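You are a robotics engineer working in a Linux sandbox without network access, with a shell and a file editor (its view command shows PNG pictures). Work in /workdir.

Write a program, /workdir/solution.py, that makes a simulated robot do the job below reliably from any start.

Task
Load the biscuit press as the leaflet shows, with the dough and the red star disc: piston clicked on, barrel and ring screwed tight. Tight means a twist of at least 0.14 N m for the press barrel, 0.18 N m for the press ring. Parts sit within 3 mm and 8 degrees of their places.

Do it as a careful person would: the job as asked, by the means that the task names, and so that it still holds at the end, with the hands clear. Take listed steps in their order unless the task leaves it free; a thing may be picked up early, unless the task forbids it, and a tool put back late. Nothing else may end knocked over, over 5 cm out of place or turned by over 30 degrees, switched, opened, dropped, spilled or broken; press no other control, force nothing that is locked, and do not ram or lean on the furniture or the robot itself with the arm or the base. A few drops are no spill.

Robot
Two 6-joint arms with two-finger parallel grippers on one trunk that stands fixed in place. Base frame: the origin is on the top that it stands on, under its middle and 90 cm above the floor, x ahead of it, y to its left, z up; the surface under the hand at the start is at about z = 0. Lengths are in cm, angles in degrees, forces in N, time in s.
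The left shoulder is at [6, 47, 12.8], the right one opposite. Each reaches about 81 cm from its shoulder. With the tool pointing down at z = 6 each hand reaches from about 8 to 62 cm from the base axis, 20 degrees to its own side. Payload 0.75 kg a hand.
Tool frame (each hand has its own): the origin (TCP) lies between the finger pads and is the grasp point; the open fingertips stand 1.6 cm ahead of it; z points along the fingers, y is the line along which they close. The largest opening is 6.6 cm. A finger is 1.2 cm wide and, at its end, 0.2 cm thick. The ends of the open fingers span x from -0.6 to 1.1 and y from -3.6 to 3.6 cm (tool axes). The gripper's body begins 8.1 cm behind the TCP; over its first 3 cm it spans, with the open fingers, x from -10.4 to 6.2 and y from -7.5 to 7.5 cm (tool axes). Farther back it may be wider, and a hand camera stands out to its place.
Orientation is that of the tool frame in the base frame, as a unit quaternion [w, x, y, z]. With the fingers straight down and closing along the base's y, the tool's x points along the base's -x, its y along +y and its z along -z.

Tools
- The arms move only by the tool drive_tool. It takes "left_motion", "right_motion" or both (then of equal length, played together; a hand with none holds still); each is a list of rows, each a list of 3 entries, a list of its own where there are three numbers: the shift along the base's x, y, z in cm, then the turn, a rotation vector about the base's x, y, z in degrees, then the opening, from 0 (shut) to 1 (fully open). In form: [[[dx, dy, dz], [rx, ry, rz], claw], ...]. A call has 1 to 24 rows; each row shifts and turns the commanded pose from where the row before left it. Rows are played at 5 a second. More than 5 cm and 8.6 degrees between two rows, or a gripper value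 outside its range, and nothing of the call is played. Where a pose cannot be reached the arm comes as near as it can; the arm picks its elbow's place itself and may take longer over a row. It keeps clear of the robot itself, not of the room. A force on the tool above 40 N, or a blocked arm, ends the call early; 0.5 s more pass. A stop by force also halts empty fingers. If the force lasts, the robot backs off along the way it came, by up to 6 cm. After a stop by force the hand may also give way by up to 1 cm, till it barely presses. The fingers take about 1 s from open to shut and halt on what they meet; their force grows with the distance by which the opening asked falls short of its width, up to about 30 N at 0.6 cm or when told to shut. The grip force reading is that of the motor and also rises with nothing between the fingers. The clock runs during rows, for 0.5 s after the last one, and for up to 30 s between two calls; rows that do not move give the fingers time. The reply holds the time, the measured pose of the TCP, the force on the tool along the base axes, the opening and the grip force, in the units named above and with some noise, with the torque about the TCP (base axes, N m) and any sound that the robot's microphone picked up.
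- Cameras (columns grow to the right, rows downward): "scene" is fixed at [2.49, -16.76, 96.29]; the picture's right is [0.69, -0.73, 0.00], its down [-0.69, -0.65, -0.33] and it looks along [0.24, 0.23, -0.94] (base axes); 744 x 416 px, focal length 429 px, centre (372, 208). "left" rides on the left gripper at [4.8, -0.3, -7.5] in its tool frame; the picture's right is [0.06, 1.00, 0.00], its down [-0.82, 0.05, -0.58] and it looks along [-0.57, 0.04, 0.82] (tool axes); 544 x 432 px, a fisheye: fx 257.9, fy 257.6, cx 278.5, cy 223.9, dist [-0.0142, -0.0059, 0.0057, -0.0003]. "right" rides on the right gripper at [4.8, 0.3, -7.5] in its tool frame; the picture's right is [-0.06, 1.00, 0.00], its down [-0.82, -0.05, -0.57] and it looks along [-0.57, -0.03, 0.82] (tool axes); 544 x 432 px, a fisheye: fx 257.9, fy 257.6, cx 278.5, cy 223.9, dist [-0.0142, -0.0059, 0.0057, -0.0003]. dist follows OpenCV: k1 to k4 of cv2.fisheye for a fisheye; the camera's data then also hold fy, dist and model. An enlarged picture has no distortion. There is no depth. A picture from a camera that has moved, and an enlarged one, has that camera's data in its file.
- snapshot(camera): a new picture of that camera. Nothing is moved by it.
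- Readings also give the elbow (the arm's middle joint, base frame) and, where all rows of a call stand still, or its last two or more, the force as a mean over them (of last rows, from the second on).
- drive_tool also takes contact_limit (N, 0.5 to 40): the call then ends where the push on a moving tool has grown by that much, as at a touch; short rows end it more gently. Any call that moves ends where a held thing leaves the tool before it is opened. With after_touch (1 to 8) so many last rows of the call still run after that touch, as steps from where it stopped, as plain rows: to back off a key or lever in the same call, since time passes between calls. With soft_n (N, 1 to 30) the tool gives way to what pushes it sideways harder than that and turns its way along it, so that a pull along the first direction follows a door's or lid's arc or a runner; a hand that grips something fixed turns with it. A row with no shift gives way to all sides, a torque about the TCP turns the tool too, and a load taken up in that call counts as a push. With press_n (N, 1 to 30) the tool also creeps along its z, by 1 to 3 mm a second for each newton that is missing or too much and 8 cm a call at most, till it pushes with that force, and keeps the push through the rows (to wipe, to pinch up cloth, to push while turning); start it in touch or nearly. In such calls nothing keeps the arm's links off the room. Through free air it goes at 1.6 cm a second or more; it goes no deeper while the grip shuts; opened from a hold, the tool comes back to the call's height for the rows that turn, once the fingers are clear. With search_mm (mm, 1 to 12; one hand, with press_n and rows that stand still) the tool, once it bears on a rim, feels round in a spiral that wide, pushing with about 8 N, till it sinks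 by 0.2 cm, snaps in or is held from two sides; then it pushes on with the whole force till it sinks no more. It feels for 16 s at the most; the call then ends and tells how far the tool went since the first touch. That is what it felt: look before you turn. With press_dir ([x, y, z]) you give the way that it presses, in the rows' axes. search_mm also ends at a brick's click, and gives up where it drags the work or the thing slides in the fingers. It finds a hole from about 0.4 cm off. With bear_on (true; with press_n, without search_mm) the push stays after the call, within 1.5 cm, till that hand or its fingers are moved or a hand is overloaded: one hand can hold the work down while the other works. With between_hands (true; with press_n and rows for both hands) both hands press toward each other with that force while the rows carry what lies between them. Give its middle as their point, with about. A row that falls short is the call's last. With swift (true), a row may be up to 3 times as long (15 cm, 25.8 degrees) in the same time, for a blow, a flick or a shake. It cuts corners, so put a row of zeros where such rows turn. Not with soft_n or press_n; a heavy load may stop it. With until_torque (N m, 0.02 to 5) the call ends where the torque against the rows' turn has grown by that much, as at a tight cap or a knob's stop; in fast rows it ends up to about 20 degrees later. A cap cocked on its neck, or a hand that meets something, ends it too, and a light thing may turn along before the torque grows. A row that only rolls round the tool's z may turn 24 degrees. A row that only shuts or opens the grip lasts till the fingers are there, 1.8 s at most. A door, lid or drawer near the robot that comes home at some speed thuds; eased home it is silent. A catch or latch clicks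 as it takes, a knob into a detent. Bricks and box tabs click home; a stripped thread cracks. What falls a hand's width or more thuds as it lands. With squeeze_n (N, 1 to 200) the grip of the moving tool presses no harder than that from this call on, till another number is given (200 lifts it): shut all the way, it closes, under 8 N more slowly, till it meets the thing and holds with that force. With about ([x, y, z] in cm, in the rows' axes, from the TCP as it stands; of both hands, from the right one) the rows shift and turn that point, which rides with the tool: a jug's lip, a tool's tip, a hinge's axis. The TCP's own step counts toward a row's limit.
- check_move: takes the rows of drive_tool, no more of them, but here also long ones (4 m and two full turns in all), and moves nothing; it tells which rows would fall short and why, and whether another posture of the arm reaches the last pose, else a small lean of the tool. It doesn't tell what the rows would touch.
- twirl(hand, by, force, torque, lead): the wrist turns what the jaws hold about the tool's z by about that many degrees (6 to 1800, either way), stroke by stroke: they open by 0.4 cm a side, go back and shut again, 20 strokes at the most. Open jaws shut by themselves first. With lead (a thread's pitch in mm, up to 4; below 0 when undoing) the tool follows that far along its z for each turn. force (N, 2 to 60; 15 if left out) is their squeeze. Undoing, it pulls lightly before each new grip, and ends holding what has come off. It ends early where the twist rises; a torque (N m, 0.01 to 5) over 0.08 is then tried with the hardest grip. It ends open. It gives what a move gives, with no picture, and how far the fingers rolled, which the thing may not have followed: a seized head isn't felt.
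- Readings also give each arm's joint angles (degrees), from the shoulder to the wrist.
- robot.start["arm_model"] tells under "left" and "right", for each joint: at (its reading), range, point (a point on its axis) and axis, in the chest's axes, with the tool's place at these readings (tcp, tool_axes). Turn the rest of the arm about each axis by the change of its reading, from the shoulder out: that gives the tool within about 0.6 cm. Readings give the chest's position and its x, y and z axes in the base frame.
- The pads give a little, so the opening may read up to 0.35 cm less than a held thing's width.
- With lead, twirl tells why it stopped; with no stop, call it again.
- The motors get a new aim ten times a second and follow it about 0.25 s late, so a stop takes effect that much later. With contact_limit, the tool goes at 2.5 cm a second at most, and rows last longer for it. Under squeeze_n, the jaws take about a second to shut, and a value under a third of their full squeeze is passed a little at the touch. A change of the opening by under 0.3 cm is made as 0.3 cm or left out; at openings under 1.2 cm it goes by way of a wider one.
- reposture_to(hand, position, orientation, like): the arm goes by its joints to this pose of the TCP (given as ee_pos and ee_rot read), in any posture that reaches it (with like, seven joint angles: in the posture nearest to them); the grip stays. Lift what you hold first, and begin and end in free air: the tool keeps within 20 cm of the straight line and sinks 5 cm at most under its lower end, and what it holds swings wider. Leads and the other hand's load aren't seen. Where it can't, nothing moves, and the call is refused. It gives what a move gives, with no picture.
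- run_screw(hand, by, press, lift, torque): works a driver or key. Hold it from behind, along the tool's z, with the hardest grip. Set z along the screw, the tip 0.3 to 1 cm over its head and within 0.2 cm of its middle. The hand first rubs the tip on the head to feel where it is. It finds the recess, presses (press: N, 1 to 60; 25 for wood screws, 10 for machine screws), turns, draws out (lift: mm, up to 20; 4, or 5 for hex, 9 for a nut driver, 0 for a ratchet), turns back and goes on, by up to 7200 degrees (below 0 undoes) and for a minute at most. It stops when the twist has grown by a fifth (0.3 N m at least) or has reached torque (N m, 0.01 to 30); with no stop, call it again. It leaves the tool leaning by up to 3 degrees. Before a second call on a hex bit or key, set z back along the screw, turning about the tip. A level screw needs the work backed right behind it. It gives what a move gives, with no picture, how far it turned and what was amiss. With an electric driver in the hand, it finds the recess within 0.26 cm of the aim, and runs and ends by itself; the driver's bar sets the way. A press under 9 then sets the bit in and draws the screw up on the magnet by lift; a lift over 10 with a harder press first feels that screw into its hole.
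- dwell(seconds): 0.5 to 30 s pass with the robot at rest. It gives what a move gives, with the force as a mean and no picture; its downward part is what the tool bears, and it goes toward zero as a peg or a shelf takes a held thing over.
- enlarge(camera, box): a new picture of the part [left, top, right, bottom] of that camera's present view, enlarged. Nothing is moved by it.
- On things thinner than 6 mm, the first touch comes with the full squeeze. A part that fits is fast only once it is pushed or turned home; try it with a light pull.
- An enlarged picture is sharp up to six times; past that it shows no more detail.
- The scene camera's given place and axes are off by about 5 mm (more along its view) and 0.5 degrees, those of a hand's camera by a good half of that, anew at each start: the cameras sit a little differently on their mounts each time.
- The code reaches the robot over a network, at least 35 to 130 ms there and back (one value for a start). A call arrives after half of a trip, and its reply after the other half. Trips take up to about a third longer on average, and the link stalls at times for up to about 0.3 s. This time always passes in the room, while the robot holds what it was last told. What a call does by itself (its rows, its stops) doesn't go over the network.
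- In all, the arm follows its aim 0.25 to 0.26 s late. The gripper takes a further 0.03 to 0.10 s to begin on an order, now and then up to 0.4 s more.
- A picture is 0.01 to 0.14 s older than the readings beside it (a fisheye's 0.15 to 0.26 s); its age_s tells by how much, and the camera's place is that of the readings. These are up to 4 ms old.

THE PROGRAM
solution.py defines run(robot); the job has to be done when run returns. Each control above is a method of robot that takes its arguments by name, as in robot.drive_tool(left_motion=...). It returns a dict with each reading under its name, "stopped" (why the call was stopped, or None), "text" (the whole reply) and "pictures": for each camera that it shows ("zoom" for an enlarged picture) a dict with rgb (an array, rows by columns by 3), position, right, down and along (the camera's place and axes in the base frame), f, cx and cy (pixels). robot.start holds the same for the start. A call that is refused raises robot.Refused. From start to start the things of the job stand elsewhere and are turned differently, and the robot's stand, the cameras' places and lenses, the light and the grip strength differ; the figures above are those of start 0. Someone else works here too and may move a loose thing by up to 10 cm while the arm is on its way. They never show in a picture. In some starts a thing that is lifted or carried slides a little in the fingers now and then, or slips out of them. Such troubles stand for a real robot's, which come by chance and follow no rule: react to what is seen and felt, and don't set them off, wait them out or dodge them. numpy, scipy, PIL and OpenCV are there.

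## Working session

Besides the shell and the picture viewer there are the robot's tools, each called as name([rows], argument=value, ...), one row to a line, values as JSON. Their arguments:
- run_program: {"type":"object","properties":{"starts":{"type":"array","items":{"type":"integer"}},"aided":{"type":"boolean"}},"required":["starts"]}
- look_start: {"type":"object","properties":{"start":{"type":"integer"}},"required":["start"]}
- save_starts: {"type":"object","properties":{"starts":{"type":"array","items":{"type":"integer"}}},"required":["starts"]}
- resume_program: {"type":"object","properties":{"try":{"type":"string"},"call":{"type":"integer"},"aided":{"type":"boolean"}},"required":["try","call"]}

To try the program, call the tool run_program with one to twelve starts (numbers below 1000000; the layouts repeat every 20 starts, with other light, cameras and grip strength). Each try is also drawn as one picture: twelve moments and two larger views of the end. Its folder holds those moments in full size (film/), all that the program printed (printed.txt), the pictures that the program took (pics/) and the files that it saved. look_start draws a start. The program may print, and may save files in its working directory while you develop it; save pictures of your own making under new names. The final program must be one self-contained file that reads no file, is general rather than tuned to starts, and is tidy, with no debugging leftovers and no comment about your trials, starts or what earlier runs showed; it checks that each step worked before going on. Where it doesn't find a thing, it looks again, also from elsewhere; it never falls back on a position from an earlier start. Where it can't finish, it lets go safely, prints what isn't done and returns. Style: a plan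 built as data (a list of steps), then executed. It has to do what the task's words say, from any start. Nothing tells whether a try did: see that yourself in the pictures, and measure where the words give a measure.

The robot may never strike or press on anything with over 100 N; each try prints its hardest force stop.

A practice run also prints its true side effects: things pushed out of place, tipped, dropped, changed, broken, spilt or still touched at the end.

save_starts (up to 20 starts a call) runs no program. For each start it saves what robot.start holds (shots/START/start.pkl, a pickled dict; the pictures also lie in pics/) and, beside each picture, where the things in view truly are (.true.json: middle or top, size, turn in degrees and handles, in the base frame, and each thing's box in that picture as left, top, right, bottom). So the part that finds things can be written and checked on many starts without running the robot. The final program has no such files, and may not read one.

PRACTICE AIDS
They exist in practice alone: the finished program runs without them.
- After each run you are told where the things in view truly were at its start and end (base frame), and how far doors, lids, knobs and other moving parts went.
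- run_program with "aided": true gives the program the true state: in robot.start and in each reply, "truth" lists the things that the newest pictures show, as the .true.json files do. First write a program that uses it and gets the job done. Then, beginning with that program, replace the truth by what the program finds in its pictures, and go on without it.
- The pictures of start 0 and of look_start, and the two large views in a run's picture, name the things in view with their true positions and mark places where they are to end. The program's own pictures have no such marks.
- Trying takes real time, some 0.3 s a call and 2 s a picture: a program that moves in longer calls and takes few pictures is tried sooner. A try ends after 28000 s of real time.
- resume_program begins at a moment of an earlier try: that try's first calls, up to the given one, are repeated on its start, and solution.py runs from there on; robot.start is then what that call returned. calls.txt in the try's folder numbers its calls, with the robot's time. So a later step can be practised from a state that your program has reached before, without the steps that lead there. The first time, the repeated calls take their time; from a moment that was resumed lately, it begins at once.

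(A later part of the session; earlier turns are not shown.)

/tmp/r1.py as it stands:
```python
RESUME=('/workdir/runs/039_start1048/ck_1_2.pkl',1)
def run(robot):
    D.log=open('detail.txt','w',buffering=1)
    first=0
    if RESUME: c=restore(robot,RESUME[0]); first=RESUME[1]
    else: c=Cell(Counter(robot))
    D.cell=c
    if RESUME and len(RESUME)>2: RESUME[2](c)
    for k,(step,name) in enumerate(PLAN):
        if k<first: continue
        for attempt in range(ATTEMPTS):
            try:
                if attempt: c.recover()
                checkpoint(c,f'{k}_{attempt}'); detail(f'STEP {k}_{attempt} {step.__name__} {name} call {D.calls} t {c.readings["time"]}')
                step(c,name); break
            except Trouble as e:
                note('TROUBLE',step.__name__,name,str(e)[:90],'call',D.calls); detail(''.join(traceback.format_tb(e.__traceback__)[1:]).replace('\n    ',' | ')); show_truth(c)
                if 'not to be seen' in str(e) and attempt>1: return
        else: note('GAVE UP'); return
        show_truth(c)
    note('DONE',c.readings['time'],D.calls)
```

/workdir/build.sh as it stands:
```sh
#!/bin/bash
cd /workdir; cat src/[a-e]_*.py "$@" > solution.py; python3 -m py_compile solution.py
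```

```bash
cd /workdir && cat src/e_job.py | sed -n 420,810p; cat exp/k1.py exp/r1.py exp/dbg.py
```

```text
            places.append(Pose(places[0].at(SHAPES[name].height), turn(swing(UP, -places[0].axis))))
        for arm, lean in product(self.arms, RAISING_LEANS):
            grasp = gripping(Pose(np.zeros(3)), PARTS[name].grip, 0, lean).inverse()
            cost = self.stance(arm, name, grasp, self.spots[name])[0]
            grips += [Grip(cost, arm, place, heading(place.axis) + roll, lean)
                      for place in places for roll in (0, -20, 20)]
        return self.best_grip(name, grips)

    def plan_turning(self, name):
        """Chooses the grip for standing a flat part on its edge where it is."""
        place, grips = self.place(name), []
        for arm, lean in product(self.arms, TURNING_LEANS):
            grasp = gripping(Pose(np.zeros(3)), self.grip_height(name), 0, lean).inverse() * on_edge(name)
            cost = self.stance(arm, name, grasp, place.p * [1, 1, 0], DRAG)[0]
            grips += [Grip(cost, arm, place, yaw, lean) for yaw in range(0, 360, 15)]
        return self.best_grip(name, grips)

    def stance(self, arm, name, grasp, foot, drag=0.0):
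        """The cost and the yaw of the best way to stand a part, so held, on a spot and to draw it on from there."""
        options = []
        for aside in range(-135, 136, 15):
            yaw = arm.facing(foot) + aside
            tool = carrying(grasp, foot, hand_rotation(yaw))
            tools = tool, tool.raised(7), tool.shifted(-drag * (tool * grasp).R[:, 0])
            cost = abs(aside) / 100 + self.hindrance(arm, tools, [name]) + BARRED * (not arm.reaches(*tools))
            options.append((cost, yaw))
        return min(options)

    def awkwardness(self, foot):
        """How far the loaded press would be out of easy reach there, or too near the mast for a turning hand."""
        stretch = min(arm.stretch(gripping(Pose(foot), LOADED_HEIGHT + 2, 0)) for arm in self.arms)
        return max(0.0, stretch - 56.5) + max(0.0, 15.3 - length(foot[:2]))

    # handling

    def take(self, name, grip):
        arm = grip.arm

        def way():
            return self.approach(name, self.place(name), grip.yaw, grip.lean)

        self.travel(arm, way()[0])
        self.sight(arm, name, 1.5)
        arm.move(way()[1], speed=1.5)
        arm.descend(way()[2], within=0.15)
        self.sight(arm, name, 0.7)
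        if arm.descend(way()[3], stride=0.4) < 0.45:
            arm.ease_off()
            arm.set_opening(0, PARTS[name].squeeze)
        if arm.opening() > PARTS[name].width + 0.25:
            self.snags += list(fingertips(arm.pose()))
            raise Trouble(f"the fingers met something at the {name}")
        place = self.place(name) * Pose(np.zeros(3), turn(grip.yaw * UP))
        arm.held, arm.grasp = name, arm.pose().inverse() * place
        self.lose(name)
        if aloft(place) and not self.withdraw(arm):
            self.let_go(arm, 3)
            raise Trouble(f"the {name} does not come off the press")
        for _ in range(9):
            arm.rise(1.5)
            self.check_grip(arm)
            if not lies(place) or (arm.pose() * arm.grasp).p[2] > OVER_LOW_THINGS:
                break

    def set_down(self, arm, foot):
        """Stands the held part on a spot. One that lies in the hand is turned upright well above the table."""
        name = arm.held
        rotation = hand_rotation(self.stance(arm, name, arm.grasp, foot)[1])
        above = carrying(arm.grasp, foot + 2 * UP, rotation)
        if lies(arm.pose() * arm.grasp):
            for pose in (arm.pose(), above):
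                self.travel(arm, arm.lifted(pose, length(arm.grasp.p) + OVER_LOW_THINGS))
        self.travel(arm, above)
        self.check_grip(arm)
        arm.descend(carrying(arm.grasp, foot - 0.3 * UP, rotation), arm.grasp.p, 0.2, stride=0.4)
        self.remember(name, Pose(foot), 0.7)
        self.let_go(arm, self.shape(name).height - self.grip_height(name) + 1.0)
        self.sight(arm, name, 1.0)

    def stand_up(self, name):
        grip = self.plan_raising(name)
        self.remember(name, grip.place, 0.5)
        self.take(name, grip)
        self.set_down(grip.arm, self.spots[name])

    def turn_over(self, name):
        """Stands a flat part on its edge and draws it on, so that it swivels in the fingers and tips over."""
        grip = self.plan_turning(name)
        arm, foot = grip.arm, grip.place.p * [1, 1, 0]
        self.take(name, grip)
        grasp = arm.grasp * on_edge(name)
        goal = carrying(grasp, foot, hand_rotation(self.stance(arm, name, grasp, foot, DRAG)[1]))
        self.travel(arm, arm.pose().raised(OVER_LOW_THINGS))
        self.travel(arm, goal.raised(OVER_LOW_THINGS))
        arm.descend(goal.raised(-1), within=0.3, stride=0.4)
        arm.held = None
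        arm.set_opening(0, SWIVEL_SQUEEZE)
        arm.draw(DRAG * (goal * arm.grasp).axis, 10.0)
        self.let_go(arm, 4)
        self.find_all()
        if self.overturned(name):
            raise Trouble(f"the {name} is not the right way up")

    def let_go(self, arm, clear):
        """Opens the hand and lifts it by that much."""
        arm.ease_off()
        arm.set_opening(arm.WIDEST)
        arm.held = None
        arm.rise(clear)

    def insert(self, arm, lean):
        """Lowers the held part into its place on the press; where it meets a rim, lifts it and tries again."""
        mouth = self.shape("head").height
        rotation = hand_rotation(arm.facing(self.on_press(0)), lean)

        def outlook():
            return peering(carrying(arm.grasp, self.on_press(mouth), rotation), arm.held, lean)

        self.travel(arm, outlook().raised(1))
        self.sight(arm, "head", 1.5)
        for miss in [np.zeros(3)] * 3 + list(circle(0.12, 0, 4)):
            arm.descend(outlook().raised(-1), within=0.3)
            self.check_grip(arm)
            entered = self.enter(arm, self.sight_top(arm).shifted(miss), rotation)
            self.estimates.loosen("head", [0.2, 0.2, 0])
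            if entered or not self.withdraw(arm):
                return
            arm.move(outlook(), speed=1)
            self.sight(arm, "head", 0.8)
        raise Trouble(f"the {arm.held} does not go into its place")

    def enter(self, arm, press, rotation):
        """Tells whether the held part went all the way down. A soft grip hides a touch, so it is watched too."""
        part, mouth = PARTS[arm.held], self.shape("head").height

        def lower(z, within, stride):
            return arm.descend(carrying(arm.grasp, press.at(z), rotation), arm.grasp.p, within, stride) < part.slack

        lower(mouth + 0.35, 0.06, 3.0)
        if part.squeeze < FULL_SQUEEZE:
            if not (lower(mouth - 0.9, 0.2, 0.35) and self.check_grip(arm)):
                return False
            foot = press.inward((arm.pose() * arm.grasp).p)
            if length(foot[:2]) > 0.6 or foot[2] > mouth - 0.4:
                return False
        for _ in range(3):
            if lower(part.rest + part.fall, 0.3, 0.35):
                return True
            arm.ease_off()
        return False

    def withdraw(self, arm):
        """Lifts the held part off the press. If the press comes along, the part is on; it is then lowered again."""
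        arm.ease_off()
        low, press, place = arm.pose(), self.shape("head"), self.place("head")
        lift = max(1.0, press.height + 1 - (low * arm.grasp).p[2])
        arm.rise(lift)
        self.check_grip(arm)
        stays, rises = (self.measure(arm, "head", press, place.raised(z), 0.4, 2)[0] for z in (0, lift))
        if rises.match <= stays.match or rises.pose.p[2] < place.p[2] + lift / 2:
            return True
        arm.descend(low, within=0.3, stride=0.4)
        return False

    def sits(self, arm, name):
        """Tells whether a part is in its place on the press, and gives its pose if it shows there at all."""
        part = PARTS[name]
        fit, z = self.sight_on_press(arm, name, part.rest)
        there = fit.match > GOOD_MATCH and z > part.seat - 0.3
        off = np.r_[(fit.pose.p - self.on_press(0))[:2], max(0.0, z - part.rest)]
        if there and length(off) < part.slack and tilt_of(fit.pose) < 5:
            self.fitted[name] = part.rest
        return name in self.fitted, fit.pose if there else None

    def come_over(self, name, aside):
        """Brings a hand close over the top of the press. Gives the arm, its yaw and the press's pose."""
        self.find_all()
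        top = self.shape("head").height
        arm, yaw = self.hover(top, aside)
        self.sight(arm, "head", 1.2)
        arm.descend(gripping(Pose(self.on_press(top)), 0.7, yaw), within=0.15)
        fit, z = self.sight_on_press(arm, name, self.fitted[name])
        if fit.match > GOOD_MATCH:
            self.fitted[name] = float(np.clip(z, PARTS[name].seat, PARTS[name].rest))
        return arm, yaw, self.sight_top(arm)

    def grip_to_turn(self, name):
        arm, yaw, press = self.come_over(name, 158)
        if arm.descend(gripping(press, self.fitted[name] + PARTS[name].grip, yaw), within=0.08, stride=0.4) > 0.45:
            raise Trouble(f"the fingers met something at the {name}")
        arm.set_opening(0)
        self.estimates.loosen("head", [0.5, 0.5, 0])
        if abs(arm.opening() - PARTS[name].width) > 0.3:
            raise Trouble(f"the {name} is not held as it should be")
        return arm, press.p

    def from_the_side(self, arm, back):
        """The pose of a level hand that is so far from holding the barrel."""
        foot = self.on_press(0)
        return gripping(Pose(foot), 10.5, arm.facing(foot), 86) * Pose([0, 0, -back])

    def steady(self, arm):
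        """Takes hold of the barrel from the side."""
        for each in self.arms:
            self.park(each)
        arm.bend_wrist(self.from_the_side(arm, 9).raised(14), -60)
        arm.move(self.from_the_side(arm, 9))
        for reach, way in ((2.0, (7, 5.5, 4.5)), (0.8, (3.5, 2.5, 1.5, 0.7, 0, 0))):
            self.sight(arm, "head", reach)
            for back in way:
                arm.step(self.from_the_side(arm, back))
        arm.set_opening(0)
        self.estimates.loosen("head", [0.3, 0.3, 0])
        if abs(arm.opening() - PARTS["barrel"].width) > 0.3:
            raise Trouble("the barrel is not held as it should be")

    def leave_press(self, arm):
        arm.ease_off()
        self.remember("head", Pose(arm.pose().at(1.0)), 0.4)
        self.let_go(arm, self.on_press(self.shape("head").height)[2] + 0.7 - arm.pose().at(Fingers.TIP)[2])

    # the steps

    def calibrate(self, _):
        for arm in sorted(self.arms, key=lambda arm: abs(arm.pose().p[1])):
            self.park(arm)
            for shift, least_match in zip(circle(5, 0, 4), (0.9, 0.87, 0.84, 0.78)):
                if arm.calibrate_mount(least_match):
                    break
                arm.move(arm.pose().shifted(shift))
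            else:
                raise Trouble(f"the {arm.side} fingers do not show clearly")

    def stand(self, name):
        """Sees that the head stands where a hand can work over it; if not, sets it a little way off."""
        self.find_all()
        first = self.spots[name]
        spots = first + np.vstack([circle(radius, 0, 16) for radius in (0, 1.4, 2.8)])
        spot = min(spots, key=lambda spot: self.awkwardness(spot) + length(spot - first) / 10)
        if self.awkwardness(self.on_press(0)) > self.awkwardness(spot) + 0.7:
            grip = self.plan_transfer(name, spot)
            self.take(name, grip)
            self.set_down(grip.arm, spot)

    def put_on(self, name):
        part, height = PARTS[name], SHAPES[name].height
        if name in self.lost_at_press():
            self.find_all(but=name)
            arm, _ = self.hover(max(part.rest + height, self.shape("head").height))
            self.sight(arm, "head", 1.2)
            sits, pose = self.sits(arm, name)
            if sits:
                return
            if pose is not None:
                self.remember(name, pose, 0.3)
        self.find_all()
        if self.overturned(name):
            (self.turn_over if name in UPTURNED else self.stand_up)(name)
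        grip = self.plan_transfer(name, self.on_press(self.shape("head").height))
        self.take(name, grip)
        self.tried.append((name, grip.arm, grip.lean))
        self.insert(grip.arm, grip.lean)
        self.lost[name] = self.on_press(0)
        self.let_go(grip.arm, height - part.grip + 1.0)
        if not self.sits(grip.arm, name)[0]:
            raise Trouble(f"the {name} does not sit right")

    def click(self, name):
        arm, yaw, press = self.come_over(name, 0)
        arm.set_opening(2.4)
        goal = gripping(press, self.shape("head").height, yaw) * Pose([-0.3, 0, 0])
        arm.descend(goal.raised(0.2), within=0.08)
        for _ in range(20):
            if self.snapped or arm.bearing() > 31:
                break
            arm.bear(goal.p, 40)
        self.estimates.loosen("head", [0.5, 0.5, 0])
        arm.ease_off()
        arm.rise(1.0)
        arm.set_opening(arm.WIDEST)
        if not self.snapped:
            raise Trouble(f"the {name} did not click")
        self.fitted[name] = PARTS[name].seat

    def screw(self, name):
        """Runs a part down its thread. The hand bears on it, so that the table's friction holds the press."""
        part, twists = PARTS[name], []
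        for _ in range(7):
            arm, spot = self.grip_to_turn(name)
            seated, left = False, self.fitted[name] - part.seat
            while arm.roll() < 128 and not seated:
                stopped = arm.bear(spot, 6 if left > 0.12 else 10, 40, until_torque=0.1)
                twists.append(arm.twist())
                left -= PITCH * 40 / 360
                seated = stopped or twists[-1] > np.median(twists) + 0.12 or left < -0.15
            self.fitted[name] = part.seat + max(left, 0.0)
            self.leave_press(arm)
            if seated and self.sight_on_press(arm, name, self.fitted[name])[1] < part.seat + 0.2:
                self.fitted[name], self.free_twist[name] = part.seat, float(np.clip(np.median(twists), 0.03, 0.12))
                return
        raise Trouble(f"the {name} does not run down its thread")

    def tighten(self, name, most=22.0, angle=4.0):
        """Turns on in small steps till the twist is well over what counts as tight.

        It bears down with that force at most, and less where the pads begin to slide down the part.
        """
        part = PARTS[name]
        arm, spot = self.grip_to_turn(name)
        lowest = arm.pose().p[2] - min(2.5, part.grip - 0.4)
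        force, best = min(most, 15.0), 0.0
        for _ in range(round(200 / angle)):
            height = arm.pose().p[2]
            arm.bear(spot, force, angle if arm.bearing() > force - 7 else 0)
            force = min(most, force + (1.0 if arm.pose().p[2] > height - 0.12 else -1.5))
            if arm.twist() - self.free_twist[name] > part.twist:
                best = max(best, arm.steady_twist() - self.free_twist[name])
            if best > 1.8 * part.twist or arm.pose().p[2] < lowest:
                break
        self.leave_press(arm)
        if best < part.twist + 0.06:
            raise Trouble(f"the {name} is not tight")

    def hold_and_tighten(self, name):
        self.find_all()
        self.steady(next(arm for arm in self.arms if arm is not self.upright_arm()))
        self.tighten(name, most=7.0, angle=1.0)

    def clear_away(self, _):
        for arm in sorted(self.arms, key=Arm.bent_up):
            arm.set_opening(arm.WIDEST)
            self.park(arm)

    def recover(self):
        """After trouble: sets down what is held, and gets the hands open and clear."""
        for arm in sorted(self.arms, key=Arm.bent_up):
            if self.holds(arm):
                self.set_down(arm, self.spots[arm.held])
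            elif arm.bent_up():
                self.clear_away("hands")
            elif arm.claw < 1 or arm.bearing() > arm.TOUCH:
                if arm.held:
                    self.lost[arm.held] = arm.pose().p
                self.let_go(arm, 3)


PLAN = [
    (Cell.calibrate, "cameras"),
    (Cell.stand, "head"),
    (Cell.put_on, "piston"),
    (Cell.click, "piston"),
    (Cell.stand, "head"),
    (Cell.put_on, "barrel"),
    (Cell.screw, "barrel"),
    (Cell.tighten, "barrel"),
    (Cell.put_on, "dough"),
    (Cell.put_on, "disc"),
    (Cell.put_on, "ring"),
    (Cell.screw, "ring"),
    (Cell.hold_and_tighten, "ring"),
    (Cell.clear_away, "hands"),
]


def title(step, name):
    return f"{step.__name__.replace('_', ' ')} the {name}"


def carry_out(cell, step, name):
    """Tries a step till it has worked, and tells whether it has."""
    for attempt in range(ATTEMPTS):
        try:
            if attempt:
                cell.recover()
            step(cell, name)
            return True
        except Trouble as trouble:
            print(f"{title(step, name)}: {trouble}")
    return False


def run(robot):
    cell = Cell(robot)
    for number, (step, name) in enumerate(PLAN):
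        if not carry_out(cell, step, name):
            with suppress(Trouble):
                cell.recover()
                cell.clear_away("hands")
            print("Not done:", ", ".join(title(*rest) for rest in PLAN[number:]))
            return
    print("The press is loaded.")


# ---- harness: sets parts down off centre, and doubts seated ones, so that they are taken off the press again
D.misses={'disc':[(0.5,170),(0.48,280)],'ring':[(0.4,40),(0.4,200)]}; D.doubts={'piston':2,'barrel':2,'ring':2}
_enter=Cell.enter
def enter(self,arm,press,rotation):
    if D.misses.get(arm.held):
        r,a=D.misses[arm.held].pop(0); note('MISS',arm.held,r,a)
        _enter(self,arm,press.shifted(r*np.array([np.cos(np.radians(a)),np.sin(np.radians(a)),0])),rotation); return True
    return _enter(self,arm,press,rotation)
Cell.enter=enter
_sits=Cell.sits
def sits(self,arm,name):
    ok,pose=_sits(self,arm,name)
    note('   sits',name,ok,None if pose is None else ((pose.p-self.on_press(0)).round(2).tolist(),round(tilt_of(pose),1)))
    if ok and D.doubts.get(name): D.doubts[name]-=1; del self.fitted[name]; return False,pose
    return ok,pose
Cell.sits=sits
RESUME=None
def run(robot):
    D.log=open('detail.txt','w',buffering=1)
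    first=0
    if RESUME: c=restore(robot,RESUME[0]); first=RESUME[1]
    else: c=Cell(Counter(robot))
    D.cell=c
    if RESUME and len(RESUME)>2: RESUME[2](c)
    for k,(step,name) in enumerate(PLAN):
        if k<first: continue
        for attempt in range(ATTEMPTS):
            try:
                if attempt: c.recover()
                checkpoint(c,f'{k}_{attempt}'); detail(f'STEP {k}_{attempt} {step.__name__} {name} call {D.calls} t {c.readings["time"]}')
                step(c,name); break
            except Trouble as e:
                note('TROUBLE',step.__name__,name,str(e)[:90],'call',D.calls); detail(''.join(traceback.format_tb(e.__traceback__)[1:]).replace('\n    ',' | ')); show_truth(c)
                if 'not to be seen' in str(e) and attempt>1: return
        else: note('GAVE UP'); return
        show_truth(c)
    note('DONE',c.readings['time'],D.calls)


# ======================= development add-on (not in the final build)
import pickle, time, traceback
np.set_printoptions(precision=2,suppress=True,linewidth=200)
class D: n=0; calls=0; tag=''; cell=None; log=None; stops=None
def note(*a): print(*a); print(*a,file=D.log)
def detail(*a): print(*a,file=D.log)
def overlay(camera,shape,fit,blockers=()):
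    im=camera.tones.astype('u1').copy()
    _,px,n,_=shown_edges(camera,shape,fit.pose,blockers,7)
    if len(px):
        o,w=edge_peaks(camera,px,n,4); k=(w*np.exp(-.5*o**2)).max(1)
        for q,kk in zip(px,k): cv2.circle(im,tuple(np.round(q).astype(int)),1,(0,255,0) if kk>.3 else (255,0,255),-1)
    return im
_find_shape=find_shape
def find_shape(camera,shape,guesses,reach,spread,blockers=(),**k):
    fit=_find_shape(camera,shape,guesses,reach,spread,blockers,**k); D.n+=1; guess=guesses[0]
    who=traceback.extract_stack()[-2].name
    if who=='measure': who=traceback.extract_stack()[-3].name.strip('<>')
    cv2.imwrite(f'o{D.n:03d}_{who}.jpg',overlay(camera,shape,fit,blockers)[...,::-1])
    detail(f'   [{D.n}] {who} mid',fit.pose.at(shape.middle),'moved',fit.pose.at(shape.middle)-guess.at(shape.middle),'tilt',np.degrees(fit.pose.axis[:2]),'match %.2f seen %.2f'%(fit.match,fit.seen))
    return fit
class Counter:
    def __init__(s,robot): s.r=robot; s.start=robot.start; s.Refused=robot.Refused
    def __getattr__(s,k):
        def f(**a):
            D.calls+=1; r=getattr(s.r,k)(**a)
            if k=='drive_tool':
                c=D.cell; c.readings=r
                for arm in c.arms:
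                    m=a.get(arm.side+'_motion')
                    if m:
                        st=[f.name for f in traceback.extract_stack() if f.name not in('f','order','play','step','wrapped')]
                        p=arm.pose()
                        detail(f"      {D.calls} {st[-2]}.{st[-1]} {arm.side[0]} n{len(m)} t{r['time']:.0f}",p.p,'lean',np.degrees(-p.axis[:2]),'roll %.0f N %.1f T %.2f w %.2f g %.0f'%(arm.roll(),arm.bearing(),arm.twist(),arm.opening(),arm.reading('grip_force')),*(['foot',(p*arm.grasp).p] if arm.held else []))
                extra=[l for l in r['text'].split('\n') if not l.startswith(('left_','right_','chest','time','truth','stops so far')) and 'joints allow' not in l]
                if extra: (detail if 'torque grew' in extra[0] or "robot's body" in extra[0] or 'left the tool' in extra[0] else note)('   TEXT',D.calls,extra)
            if k=='reposture_to': detail('      reposture',D.calls,r[a['hand']+'_joint angles'],r[a['hand']+'_ee_pos'],r['stopped'])
            return r
        return f
TN={'piston':'press piston','ring':'press ring','barrel':'press barrel','head':'biscuit press head','disc':'star disc','dough':'dough roll'}
def truths(c):
    T={}
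    for cam in('scene','left','right'):
        for t in c.robot.snapshot(camera=cam).get('truth',[]): T[t['name']]=t
        if all(n in T for n in TN.values()): break
    return {n:T[t] for n,t in TN.items() if t in T}
def show_truth(c,tag=''):
    if 'truth' in c.robot.start:
        for n,t in truths(c).items(): detail('   TRUTH',tag,n,t['centre'],'yaw',t['yaw'],'tilt',t['tilt'],t['foot_top_z'])
_find_all=Cell.find_all
def find_all(self,but=None):
    miss=self.missing(but)
    if not miss: return
    try: _find_all(self,but)
    finally:
        if 'truth' in self.robot.start:
            T=truths(self); line=''
            for n in miss:
                if n in T: line+=f" {n}:"+(' err %.1f'%length((self.place(n).at(SHAPES[n].height/2)-T[n]['centre'])[:2]) if n in self.known else ' NOT FOUND')+(f" at {T[n]['centre']} tilt {T[n]['tilt']}" if len(miss)<6 else '')
            (note if len(miss)<6 or self.missing() else detail)('   find'+line)
        elif len(miss)<6: note('   find',*[(n,self.place(n).p.round(1).tolist(),round(tilt_of(self.place(n)))) if n in self.known else (n,None) for n in miss])
Cell.find_all=find_all
_cand=Survey.candidates
def candidates(self,shape,paints,poses):
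    t=time.process_time(); r=_cand(self,shape,paints,poses); detail('   candidates',paints[0],len(poses),'%.1fs'%(time.process_time()-t),[(p.p.round(1).tolist(),p.axis.round(2).tolist()) for p,z in r]); return r
Survey.candidates=candidates
def wrap_method(cls,name,show=lambda r:r,out=lambda *a:note(*a)):
    f=getattr(cls,name)
    def wrapped(self,*a,**k):
        r=f(self,*a,**k); out('  ',name,*[x for x in a if isinstance(x,str)],'->',show(r)); return r
    setattr(cls,name,wrapped)
wrap_method(Cell,'stance',lambda r:'cost %.1f yaw %.0f'%r,detail)
wrap_method(Cell,'set_down',lambda r:'ok')
wrap_method(Cell,'withdraw')
wrap_method(Cell,'best_grip',lambda t:'%s yaw %.0f lean %.0f cost %.1f'%(t.arm.side,t.yaw,t.lean,t.cost),detail)
wrap_method(Cell,'sight_on_press',lambda r:'%.2f match %.2f tilt %.1f'%(r[1],r[0].match,tilt_of(r[0].pose)),detail)
wrap_method(Arm,'descend',lambda z:'%.2f'%z,detail)
def checkpoint(c,tag):
    def plain(v):
        if isinstance(v,Pose): return ('POSE',v.p,v.R)
        if isinstance(v,dict): return {k:plain(x) for k,x in v.items()}
        return v
    pickle.dump((D.calls,D.n,c.robot.start,plain({k:v for k,v in c.__dict__.items() if k not in('robot','arms','estimates','tried')}),c.estimates.__dict__,[plain({k:a.__dict__[k] for k in('looked_from','claw','held','grasp')}) for a in c.arms]),open(f'ck_{tag}.pkl','wb'))
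def restore(robot,path):
    def rich(v):
        if isinstance(v,tuple) and v and v[0]=='POSE': return Pose(v[1],v[2])
        if isinstance(v,dict): return {k:rich(x) for k,x in v.items()}
        return v
    D.calls,D.n,start,state,E,arms=pickle.load(open(path,'rb'))
    r=Counter(robot); r.start=start; c=Cell(r); c.__dict__.update(rich(state)); c.estimates.__dict__.update(E)
    for a,d in zip(c.arms,arms): a.__dict__.update(rich(d))
    return c
_tighten=Cell.tighten
def tighten(self,name,**k):
    pos=D.log.tell()
    try: _tighten(self,name,**k)
    finally:
        import re
        L=open('detail.txt').read()[pos:].split('\n'); R=[re.search(r'N (\S+) T (\S+)',l) for l in L if 'tighten.bear' in l]
        if R: note('   tighten',name,'free %.2f n %d'%(self.free_twist[name],len(R)),'N',R[-1][1],'T',*[l.split()[-1] for l in L if 'steady_twist' in l][-4:])
Cell.tighten=tighten
wrap_method(Arm,'steady_twist',lambda z:'%.3f'%z,detail)
PLAN[:]=[(getattr(Cell,p[0].__name__),)+tuple(p[1:]) for p in PLAN]
```

```bash
cd /workdir && ./build.sh exp/dbg.py exp/k1.py exp/r1.py
```

```text
(no output)
```

run_program(starts=[3040,3049,3055,3058], aided=true)

```text
start 3040: the program ran to its end; ended at 2205 s after 1441 calls; force stops 0; side effects: none; picture: runs/060_start3040/film.png
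truly, at the start (base frame, cm): biscuit press head middle [22.4, -5.9, 4.4], turned -99.0 degrees; dough roll middle [32.5, -17.3, 4.3], turned -34.0 degrees; star disc middle [26.0, -18.2, 1.9], turned -90.0 degrees; press piston middle [24.5, 14.5, 1.3], turned 100.0 degrees; press barrel middle [36.1, 19.9, 6.4], turned -89.0 degrees; press ring middle [27.5, 23.1, 1.3], turned -107.0 degrees; press parts tray middle [31.1, 19.8, 0.6], turned -89.0 degrees; press disc tray middle [31.0, -23.0, 0.7], turned -90.0 degrees; bar disc middle [36.0, -27.8, 1.9], turned -90.0 degrees; flower disc middle [26.0, -27.8, 1.9], turned -90.0 degrees; biscuit press leaflet middle [59.2, 11.5, 13.3], turned -88.0 degrees
truly, at the end (base frame, cm): biscuit press head middle [21.5, -6.5, 4.4], turned -128.0 degrees; star disc middle [21.5, -6.4, 17.9], turned 166.0 degrees; press barrel middle [21.5, -6.4, 12.0], turned 30.0 degrees; press ring middle [21.9, -5.8, 18.5], turned -102.0 degrees; press parts tray middle [31.1, 19.8, 0.6], turned -89.0 degrees; flower disc middle [26.0, -27.8, 1.9], turned -90.0 degrees; bar disc middle [36.0, -27.8, 1.9], turned -90.0 degrees; press disc tray middle [31.0, -23.0, 0.7], turned -90.0 degrees; biscuit press leaflet middle [59.2, 11.5, 13.3], turned -88.0 degrees
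   sits piston True ([0.17, -0.1, 7.89], 0.1)
TROUBLE put_on piston the piston does not sit right call 85
   sits piston True ([-0.02, 0.01, 7.72], 0.1)
   withdraw -> True
   sits piston True ([-0.07, -0.03, 7.82], 0.2)
   TEXT 185 ['heard: snap']
   sits barrel True ([0.04, -0.05, 6.75], 0.2)
TROUBLE put_on barrel the barrel does not sit right call 256
   sits barrel True ([0.01, 0.03, 6.76], 0.1)
   withdraw -> True
   sits barrel True ([0.07, 0.06, 6.89], 0.2)
   tighten barrel free 0.06 n 9 N 16.4 T 0.246 0.285 0.288 0.313
   sits dough True ([-0.01, 0.04, 9.37], 0.1)
MISS disc 0.5 170
   sits disc False ([-0.53, 0.41, 17.8], 17.8)
TROUBLE put_on disc the disc does not sit right call 644
   sits disc False ([-0.46, 0.48, 17.8], 18.1)
   withdraw -> True
MISS disc 0.48 280
   sits disc False ([0.12, -0.4, 17.78], 8.3)
TROUBLE put_on disc the disc does not sit right call 713
   sits disc False ([0.13, -0.32, 17.67], 8.2)
   withdraw -> True
   sits disc True ([-0.01, 0.12, 17.4], 0.1)
MISS ring 0.4 40
   sits ring False None
TROUBLE put_on ring the ring does not sit right call 855
   sits ring False None
   find ring: err 16.7 at [21.9, -5.8, 18.5] tilt 34
TROUBLE put_on ring the ring is not where it was call 921
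   find ring: err 16.8 at [21.9, -5.8, 18.5] tilt 34
TROUBLE put_on ring the ring is not held as it should be call 1018
   find ring: err 36.6 at [21.9, -5.8, 18.5] tilt 34
TROUBLE put_on ring the ring is not held as it should be call 1200
   find ring: err 36.5 at [21.9, -5.8, 18.5] tilt 34
TROUBLE put_on ring the ring is not held as it should be call 1265
   find ring: err 36.5 at [21.9, -5.8, 18.5] tilt 34
TROUBLE put_on ring the ring is not where it was call 1312
   find ring: err 36.7 at [21.9, -5.8, 18.5] tilt 34
TROUBLE put_on ring the ring is not held as it should be call 1371
   find ring: err 36.7 at [21.9, -5.8, 18.5] tilt 34
TROUBLE put_on ring the ring is not held as it should be call 1438
GAVE UP

start 3049: the program ran to its end; ended at 1245 s after 1211 calls; force stops 0; side effects: none; picture: runs/060_start3049/film.png
truly, at the start (base frame, cm): biscuit press head middle [27.3, 1.3, 4.4], turned 129.0 degrees; dough roll middle [29.7, -15.2, 4.3], turned -167.0 degrees; star disc middle [20.8, -14.2, 1.9], turned -81.0 degrees; press piston middle [21.0, 19.5, 1.3], turned -90.0 degrees; press barrel middle [31.0, 24.0, 6.4], turned -90.0 degrees; press ring middle [21.0, 28.5, 1.3], turned -90.0 degrees; biscuit press leaflet middle [51.3, 16.3, 13.3], turned -95.0 degrees; bar disc middle [32.3, -22.1, 1.9], turned -81.0 degrees; press disc tray middle [26.5, -18.2, 0.7], turned -81.0 degrees; press parts tray middle [26.0, 24.0, 0.6], turned -90.0 degrees; flower disc middle [22.4, -23.7, 1.9], turned -81.0 degrees; chopping board middle [60.0, -32.0, 0.7], turned 90.0 degrees
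truly, at the end (base frame, cm): biscuit press head middle [29.3, 5.4, 4.4], turned 69.0 degrees; dough roll middle [29.2, 5.2, 13.2], turned -173.0 degrees; star disc middle [29.3, 5.3, 17.9], turned -89.0 degrees; press barrel middle [29.3, 5.3, 12.0], turned 6.0 degrees; press ring middle [29.3, 5.3, 17.8], turned 39.0 degrees; flower disc middle [22.4, -23.7, 1.9], turned -81.0 degrees; bar disc middle [32.3, -22.1, 1.9], turned -81.0 degrees; press parts tray middle [26.0, 24.0, 0.6], turned -90.0 degrees; press disc tray middle [26.5, -18.2, 0.7], turned -81.0 degrees; biscuit press leaflet middle [51.3, 16.3, 13.3], turned -95.0 degrees; chopping board middle [60.0, -32.0, 0.7], turned 90.0 degrees
   set_down -> ok
TROUBLE put_on piston the piston is not where it was call 99
   find piston: err 0.3 at [26.8, 19.2, 1.3] tilt 0
   sits piston True ([-0.09, 0.2, 7.81], 0.9)
TROUBLE put_on piston the piston does not sit right call 174
   sits piston True ([0.0, 0.01, 7.72], 0.2)
   withdraw -> True
   sits piston True ([0.01, 0.08, 7.85], 0.3)
   TEXT 267 ['heard: snap']
   sits barrel True ([0.13, -0.11, 6.77], 0.2)
TROUBLE put_on barrel the barrel does not sit right call 338
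   sits barrel True ([0.07, 0.01, 6.76], 0.1)
   withdraw -> True
   sits barrel True ([0.08, -0.19, 6.81], 0.1)
   tighten barrel free 0.03 n 8 N 15.5 T 0.247 0.264 0.290
   sits dough True ([-0.06, -0.15, 9.34], 0.2)
MISS disc 0.5 170
   sits disc False None
TROUBLE put_on disc the disc does not sit right call 748
   sits disc True ([-0.06, 0.06, 17.23], 2.7)
TROUBLE put_on ring the head is not where it was call 790
   set_down -> ok
   find head: err 0.6 at [28.8, 4.8, 4.4] tilt 0
MISS ring 0.4 40
   sits ring False ([-0.31, 0.47, 17.73], 17.5)
TROUBLE put_on ring the ring does not sit right call 888
   sits ring False ([-0.25, 0.68, 17.59], 1.9)
   withdraw -> True
MISS ring 0.4 200
   sits ring True ([0.09, -0.16, 17.66], 0.9)
TROUBLE put_on ring the ring does not sit right call 986
   sits ring True ([0.21, -0.3, 17.77], 1.0)
   withdraw -> True
   sits ring True ([0.01, -0.0, 17.79], 0.1)
   tighten ring free 0.04 n 5 N 5.3 T 0.332 0.461
DONE 1245.1 1211

start 3055: the program ran to its end; ended at 1804 s after 1163 calls; force stops 0; side effects: none; picture: runs/060_start3055/film.png
truly, at the start (base frame, cm): biscuit press head middle [30.5, -8.6, 4.4], turned 70.0 degrees; dough roll middle [36.0, -23.2, 4.3], turned -90.0 degrees; star disc middle [26.0, -23.2, 1.9], turned -90.0 degrees; press piston middle [29.3, 10.4, 1.3], turned -109.0 degrees; press barrel middle [38.2, 14.1, 6.4], turned -91.0 degrees; press ring middle [28.3, 18.8, 1.3], turned -91.0 degrees; press parts tray middle [33.2, 14.2, 0.6], turned -91.0 degrees; bar disc middle [36.0, -32.8, 1.9], turned -90.0 degrees; press disc tray middle [31.0, -28.0, 0.7], turned -90.0 degrees; flower disc middle [26.0, -32.8, 1.9], turned -90.0 degrees; biscuit press leaflet middle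 [59.5, 1.3, 13.3], turned -81.0 degrees
truly, at the end (base frame, cm): biscuit press head middle [30.1, -8.9, 4.4], turned 46.0 degrees; dough roll middle [29.9, -8.9, 13.2], turned -68.0 degrees; star disc middle [30.0, -8.8, 17.9], turned -80.0 degrees; press barrel middle [30.1, -8.9, 12.0], turned 45.0 degrees; press ring middle [29.6, -8.1, 18.6], turned -139.0 degrees; flower disc middle [26.0, -32.8, 1.9], turned -90.0 degrees; bar disc middle [36.0, -32.8, 1.9], turned -90.0 degrees; press disc tray middle [31.0, -28.0, 0.7], turned -90.0 degrees; press parts tray middle [33.2, 14.2, 0.6], turned -91.0 degrees
   sits piston True ([0.1, -0.08, 7.75], 0.9)
TROUBLE put_on piston the piston does not sit right call 94
   sits piston True ([-0.04, -0.0, 7.72], 0.1)
TROUBLE put_on piston the piston is not held as it should be call 131
   sits piston True ([-0.03, -0.04, 7.69], 0.1)
   TEXT 160 ['heard: snap']
   sits barrel True ([0.04, -0.11, 6.74], 0.2)
TROUBLE put_on barrel the barrel does not sit right call 244
   sits barrel True ([-0.0, 0.04, 6.73], 0.1)
   withdraw -> True
   sits barrel True ([0.02, 0.12, 6.74], 0.1)
   tighten barrel free 0.06 n 10 N 17.3 T 0.295 0.287 0.276 0.313
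   sits dough True ([-0.13, 0.06, 9.32], 0.2)
MISS disc 0.5 170
   sits disc False ([-0.6, 0.07, 17.92], 15.0)
TROUBLE put_on disc the disc does not sit right call 620
   sits disc False ([-0.44, 0.26, 17.63], 11.1)
   withdraw -> True
TROUBLE put_on disc stopped in row 8 (right hand): the held thing left the tool; the commanded pose is now the call 656
   sits disc False ([-0.34, -0.32, 17.71], 14.0)
   withdraw -> True
MISS disc 0.48 280
   sits disc True ([-0.02, -0.06, 17.18], 3.3)
MISS ring 0.4 40
   sits ring False None
TROUBLE put_on ring the ring does not sit right call 823
   sits ring False None
   find ring: NOT FOUND at [29.6, -8.1, 18.6] tilt 37
TROUBLE put_on ring the ring is not to be seen call 997
   sits ring False None
   find ring: NOT FOUND at [29.6, -8.1, 18.6] tilt 37
TROUBLE put_on ring the ring is not to be seen call 1160

start 3058: the program ran to its end; ended at 1211 s after 1172 calls; force stops 0; side effects: none; picture: runs/060_start3058/film.png
truly, at the start (base frame, cm): biscuit press head middle [25.6, -4.8, 4.4], turned 137.0 degrees; dough roll middle [28.2, -24.0, 4.3], turned -20.0 degrees; star disc middle [20.8, -23.1, 1.9], turned -94.0 degrees; press piston middle [26.2, 10.7, 1.3], turned -71.0 degrees; press barrel middle [34.1, 18.3, 6.4], turned -71.0 degrees; press ring middle [22.8, 17.5, 1.3], turned 60.0 degrees; press parts tray middle [29.4, 16.6, 0.6], turned -71.0 degrees; press disc tray middle [25.4, -28.2, 0.7], turned -94.0 degrees; bar disc middle [30.0, -33.4, 1.9], turned -94.0 degrees; flower disc middle [20.0, -32.6, 1.9], turned -94.0 degrees; biscuit press leaflet middle [62.2, 1.5, 13.3], turned -89.0 degrees; chopping board middle [60.0, -42.0, 0.7], turned 90.0 degrees
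truly, at the end (base frame, cm): biscuit press head middle [23.2, -4.5, 4.4], turned 78.0 degrees; dough roll middle [23.3, -4.3, 13.2], turned -31.0 degrees; star disc middle [23.2, -4.5, 17.9], turned 171.0 degrees; press piston middle [23.2, -4.5, 8.4], turned -154.0 degrees; press barrel middle [23.2, -4.5, 12.0], turned 27.0 degrees; press ring middle [23.2, -4.5, 17.8], turned -144.0 degrees; flower disc middle [20.0, -32.6, 1.9], turned -94.0 degrees; bar disc middle [30.0, -33.4, 1.9], turned -94.0 degrees; press disc tray middle [25.4, -28.2, 0.7], turned -94.0 degrees; press parts tray middle [29.4, 16.6, 0.6], turned -71.0 degrees; chopping board middle [60.0, -42.0, 0.7], turned 90.0 degrees
   sits piston True ([-0.06, -0.1, 7.75], 0.1)
TROUBLE put_on piston the piston does not sit right call 88
   sits piston True ([-0.04, -0.01, 7.71], 0.1)
   withdraw -> True
   sits piston True ([-0.03, 0.1, 7.71], 0.0)
   TEXT 181 ['heard: snap']
   sits barrel True ([-0.03, -0.01, 6.89], 0.2)
TROUBLE put_on barrel the barrel does not sit right call 252
   sits barrel True ([0.01, 0.01, 6.74], 0.2)
   withdraw -> True
   sits barrel True ([-0.11, 0.02, 6.77], 0.1)
   tighten barrel free 0.05 n 9 N 16.2 T 0.235 0.278 0.303
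   sits dough True ([0.09, -0.23, 9.27], 0.0)
MISS disc 0.5 170
   sits disc False ([-0.32, 0.35, 17.75], 13.3)
TROUBLE put_on disc the disc does not sit right call 626
   sits disc False ([-0.28, 0.43, 17.8], 13.4)
   withdraw -> True
MISS disc 0.48 280
   sits disc False ([-0.14, -0.26, 17.75], 8.1)
TROUBLE put_on disc the disc does not sit right call 697
   sits disc False ([-0.06, -0.21, 17.73], 8.1)
   withdraw -> True
   sits disc True ([-0.07, 0.09, 17.39], 0.0)
MISS ring 0.4 40
   sits ring True ([0.11, -0.04, 17.67], 0.5)
TROUBLE put_on ring the ring does not sit right call 847
   sits ring True ([0.16, 0.32, 17.68], 0.5)
   withdraw -> True
MISS ring 0.4 200
   sits ring False ([-0.09, 0.03, 18.05], 11.8)
TROUBLE put_on ring the ring does not sit right call 922
   sits ring False ([0.09, 0.36, 18.01], 11.7)
   withdraw -> True
   sits ring True ([0.05, 0.0, 17.73], 0.3)
   tighten ring free 0.05 n 4 N 5.8 T 0.264 0.448
DONE 1211.1 1172
```

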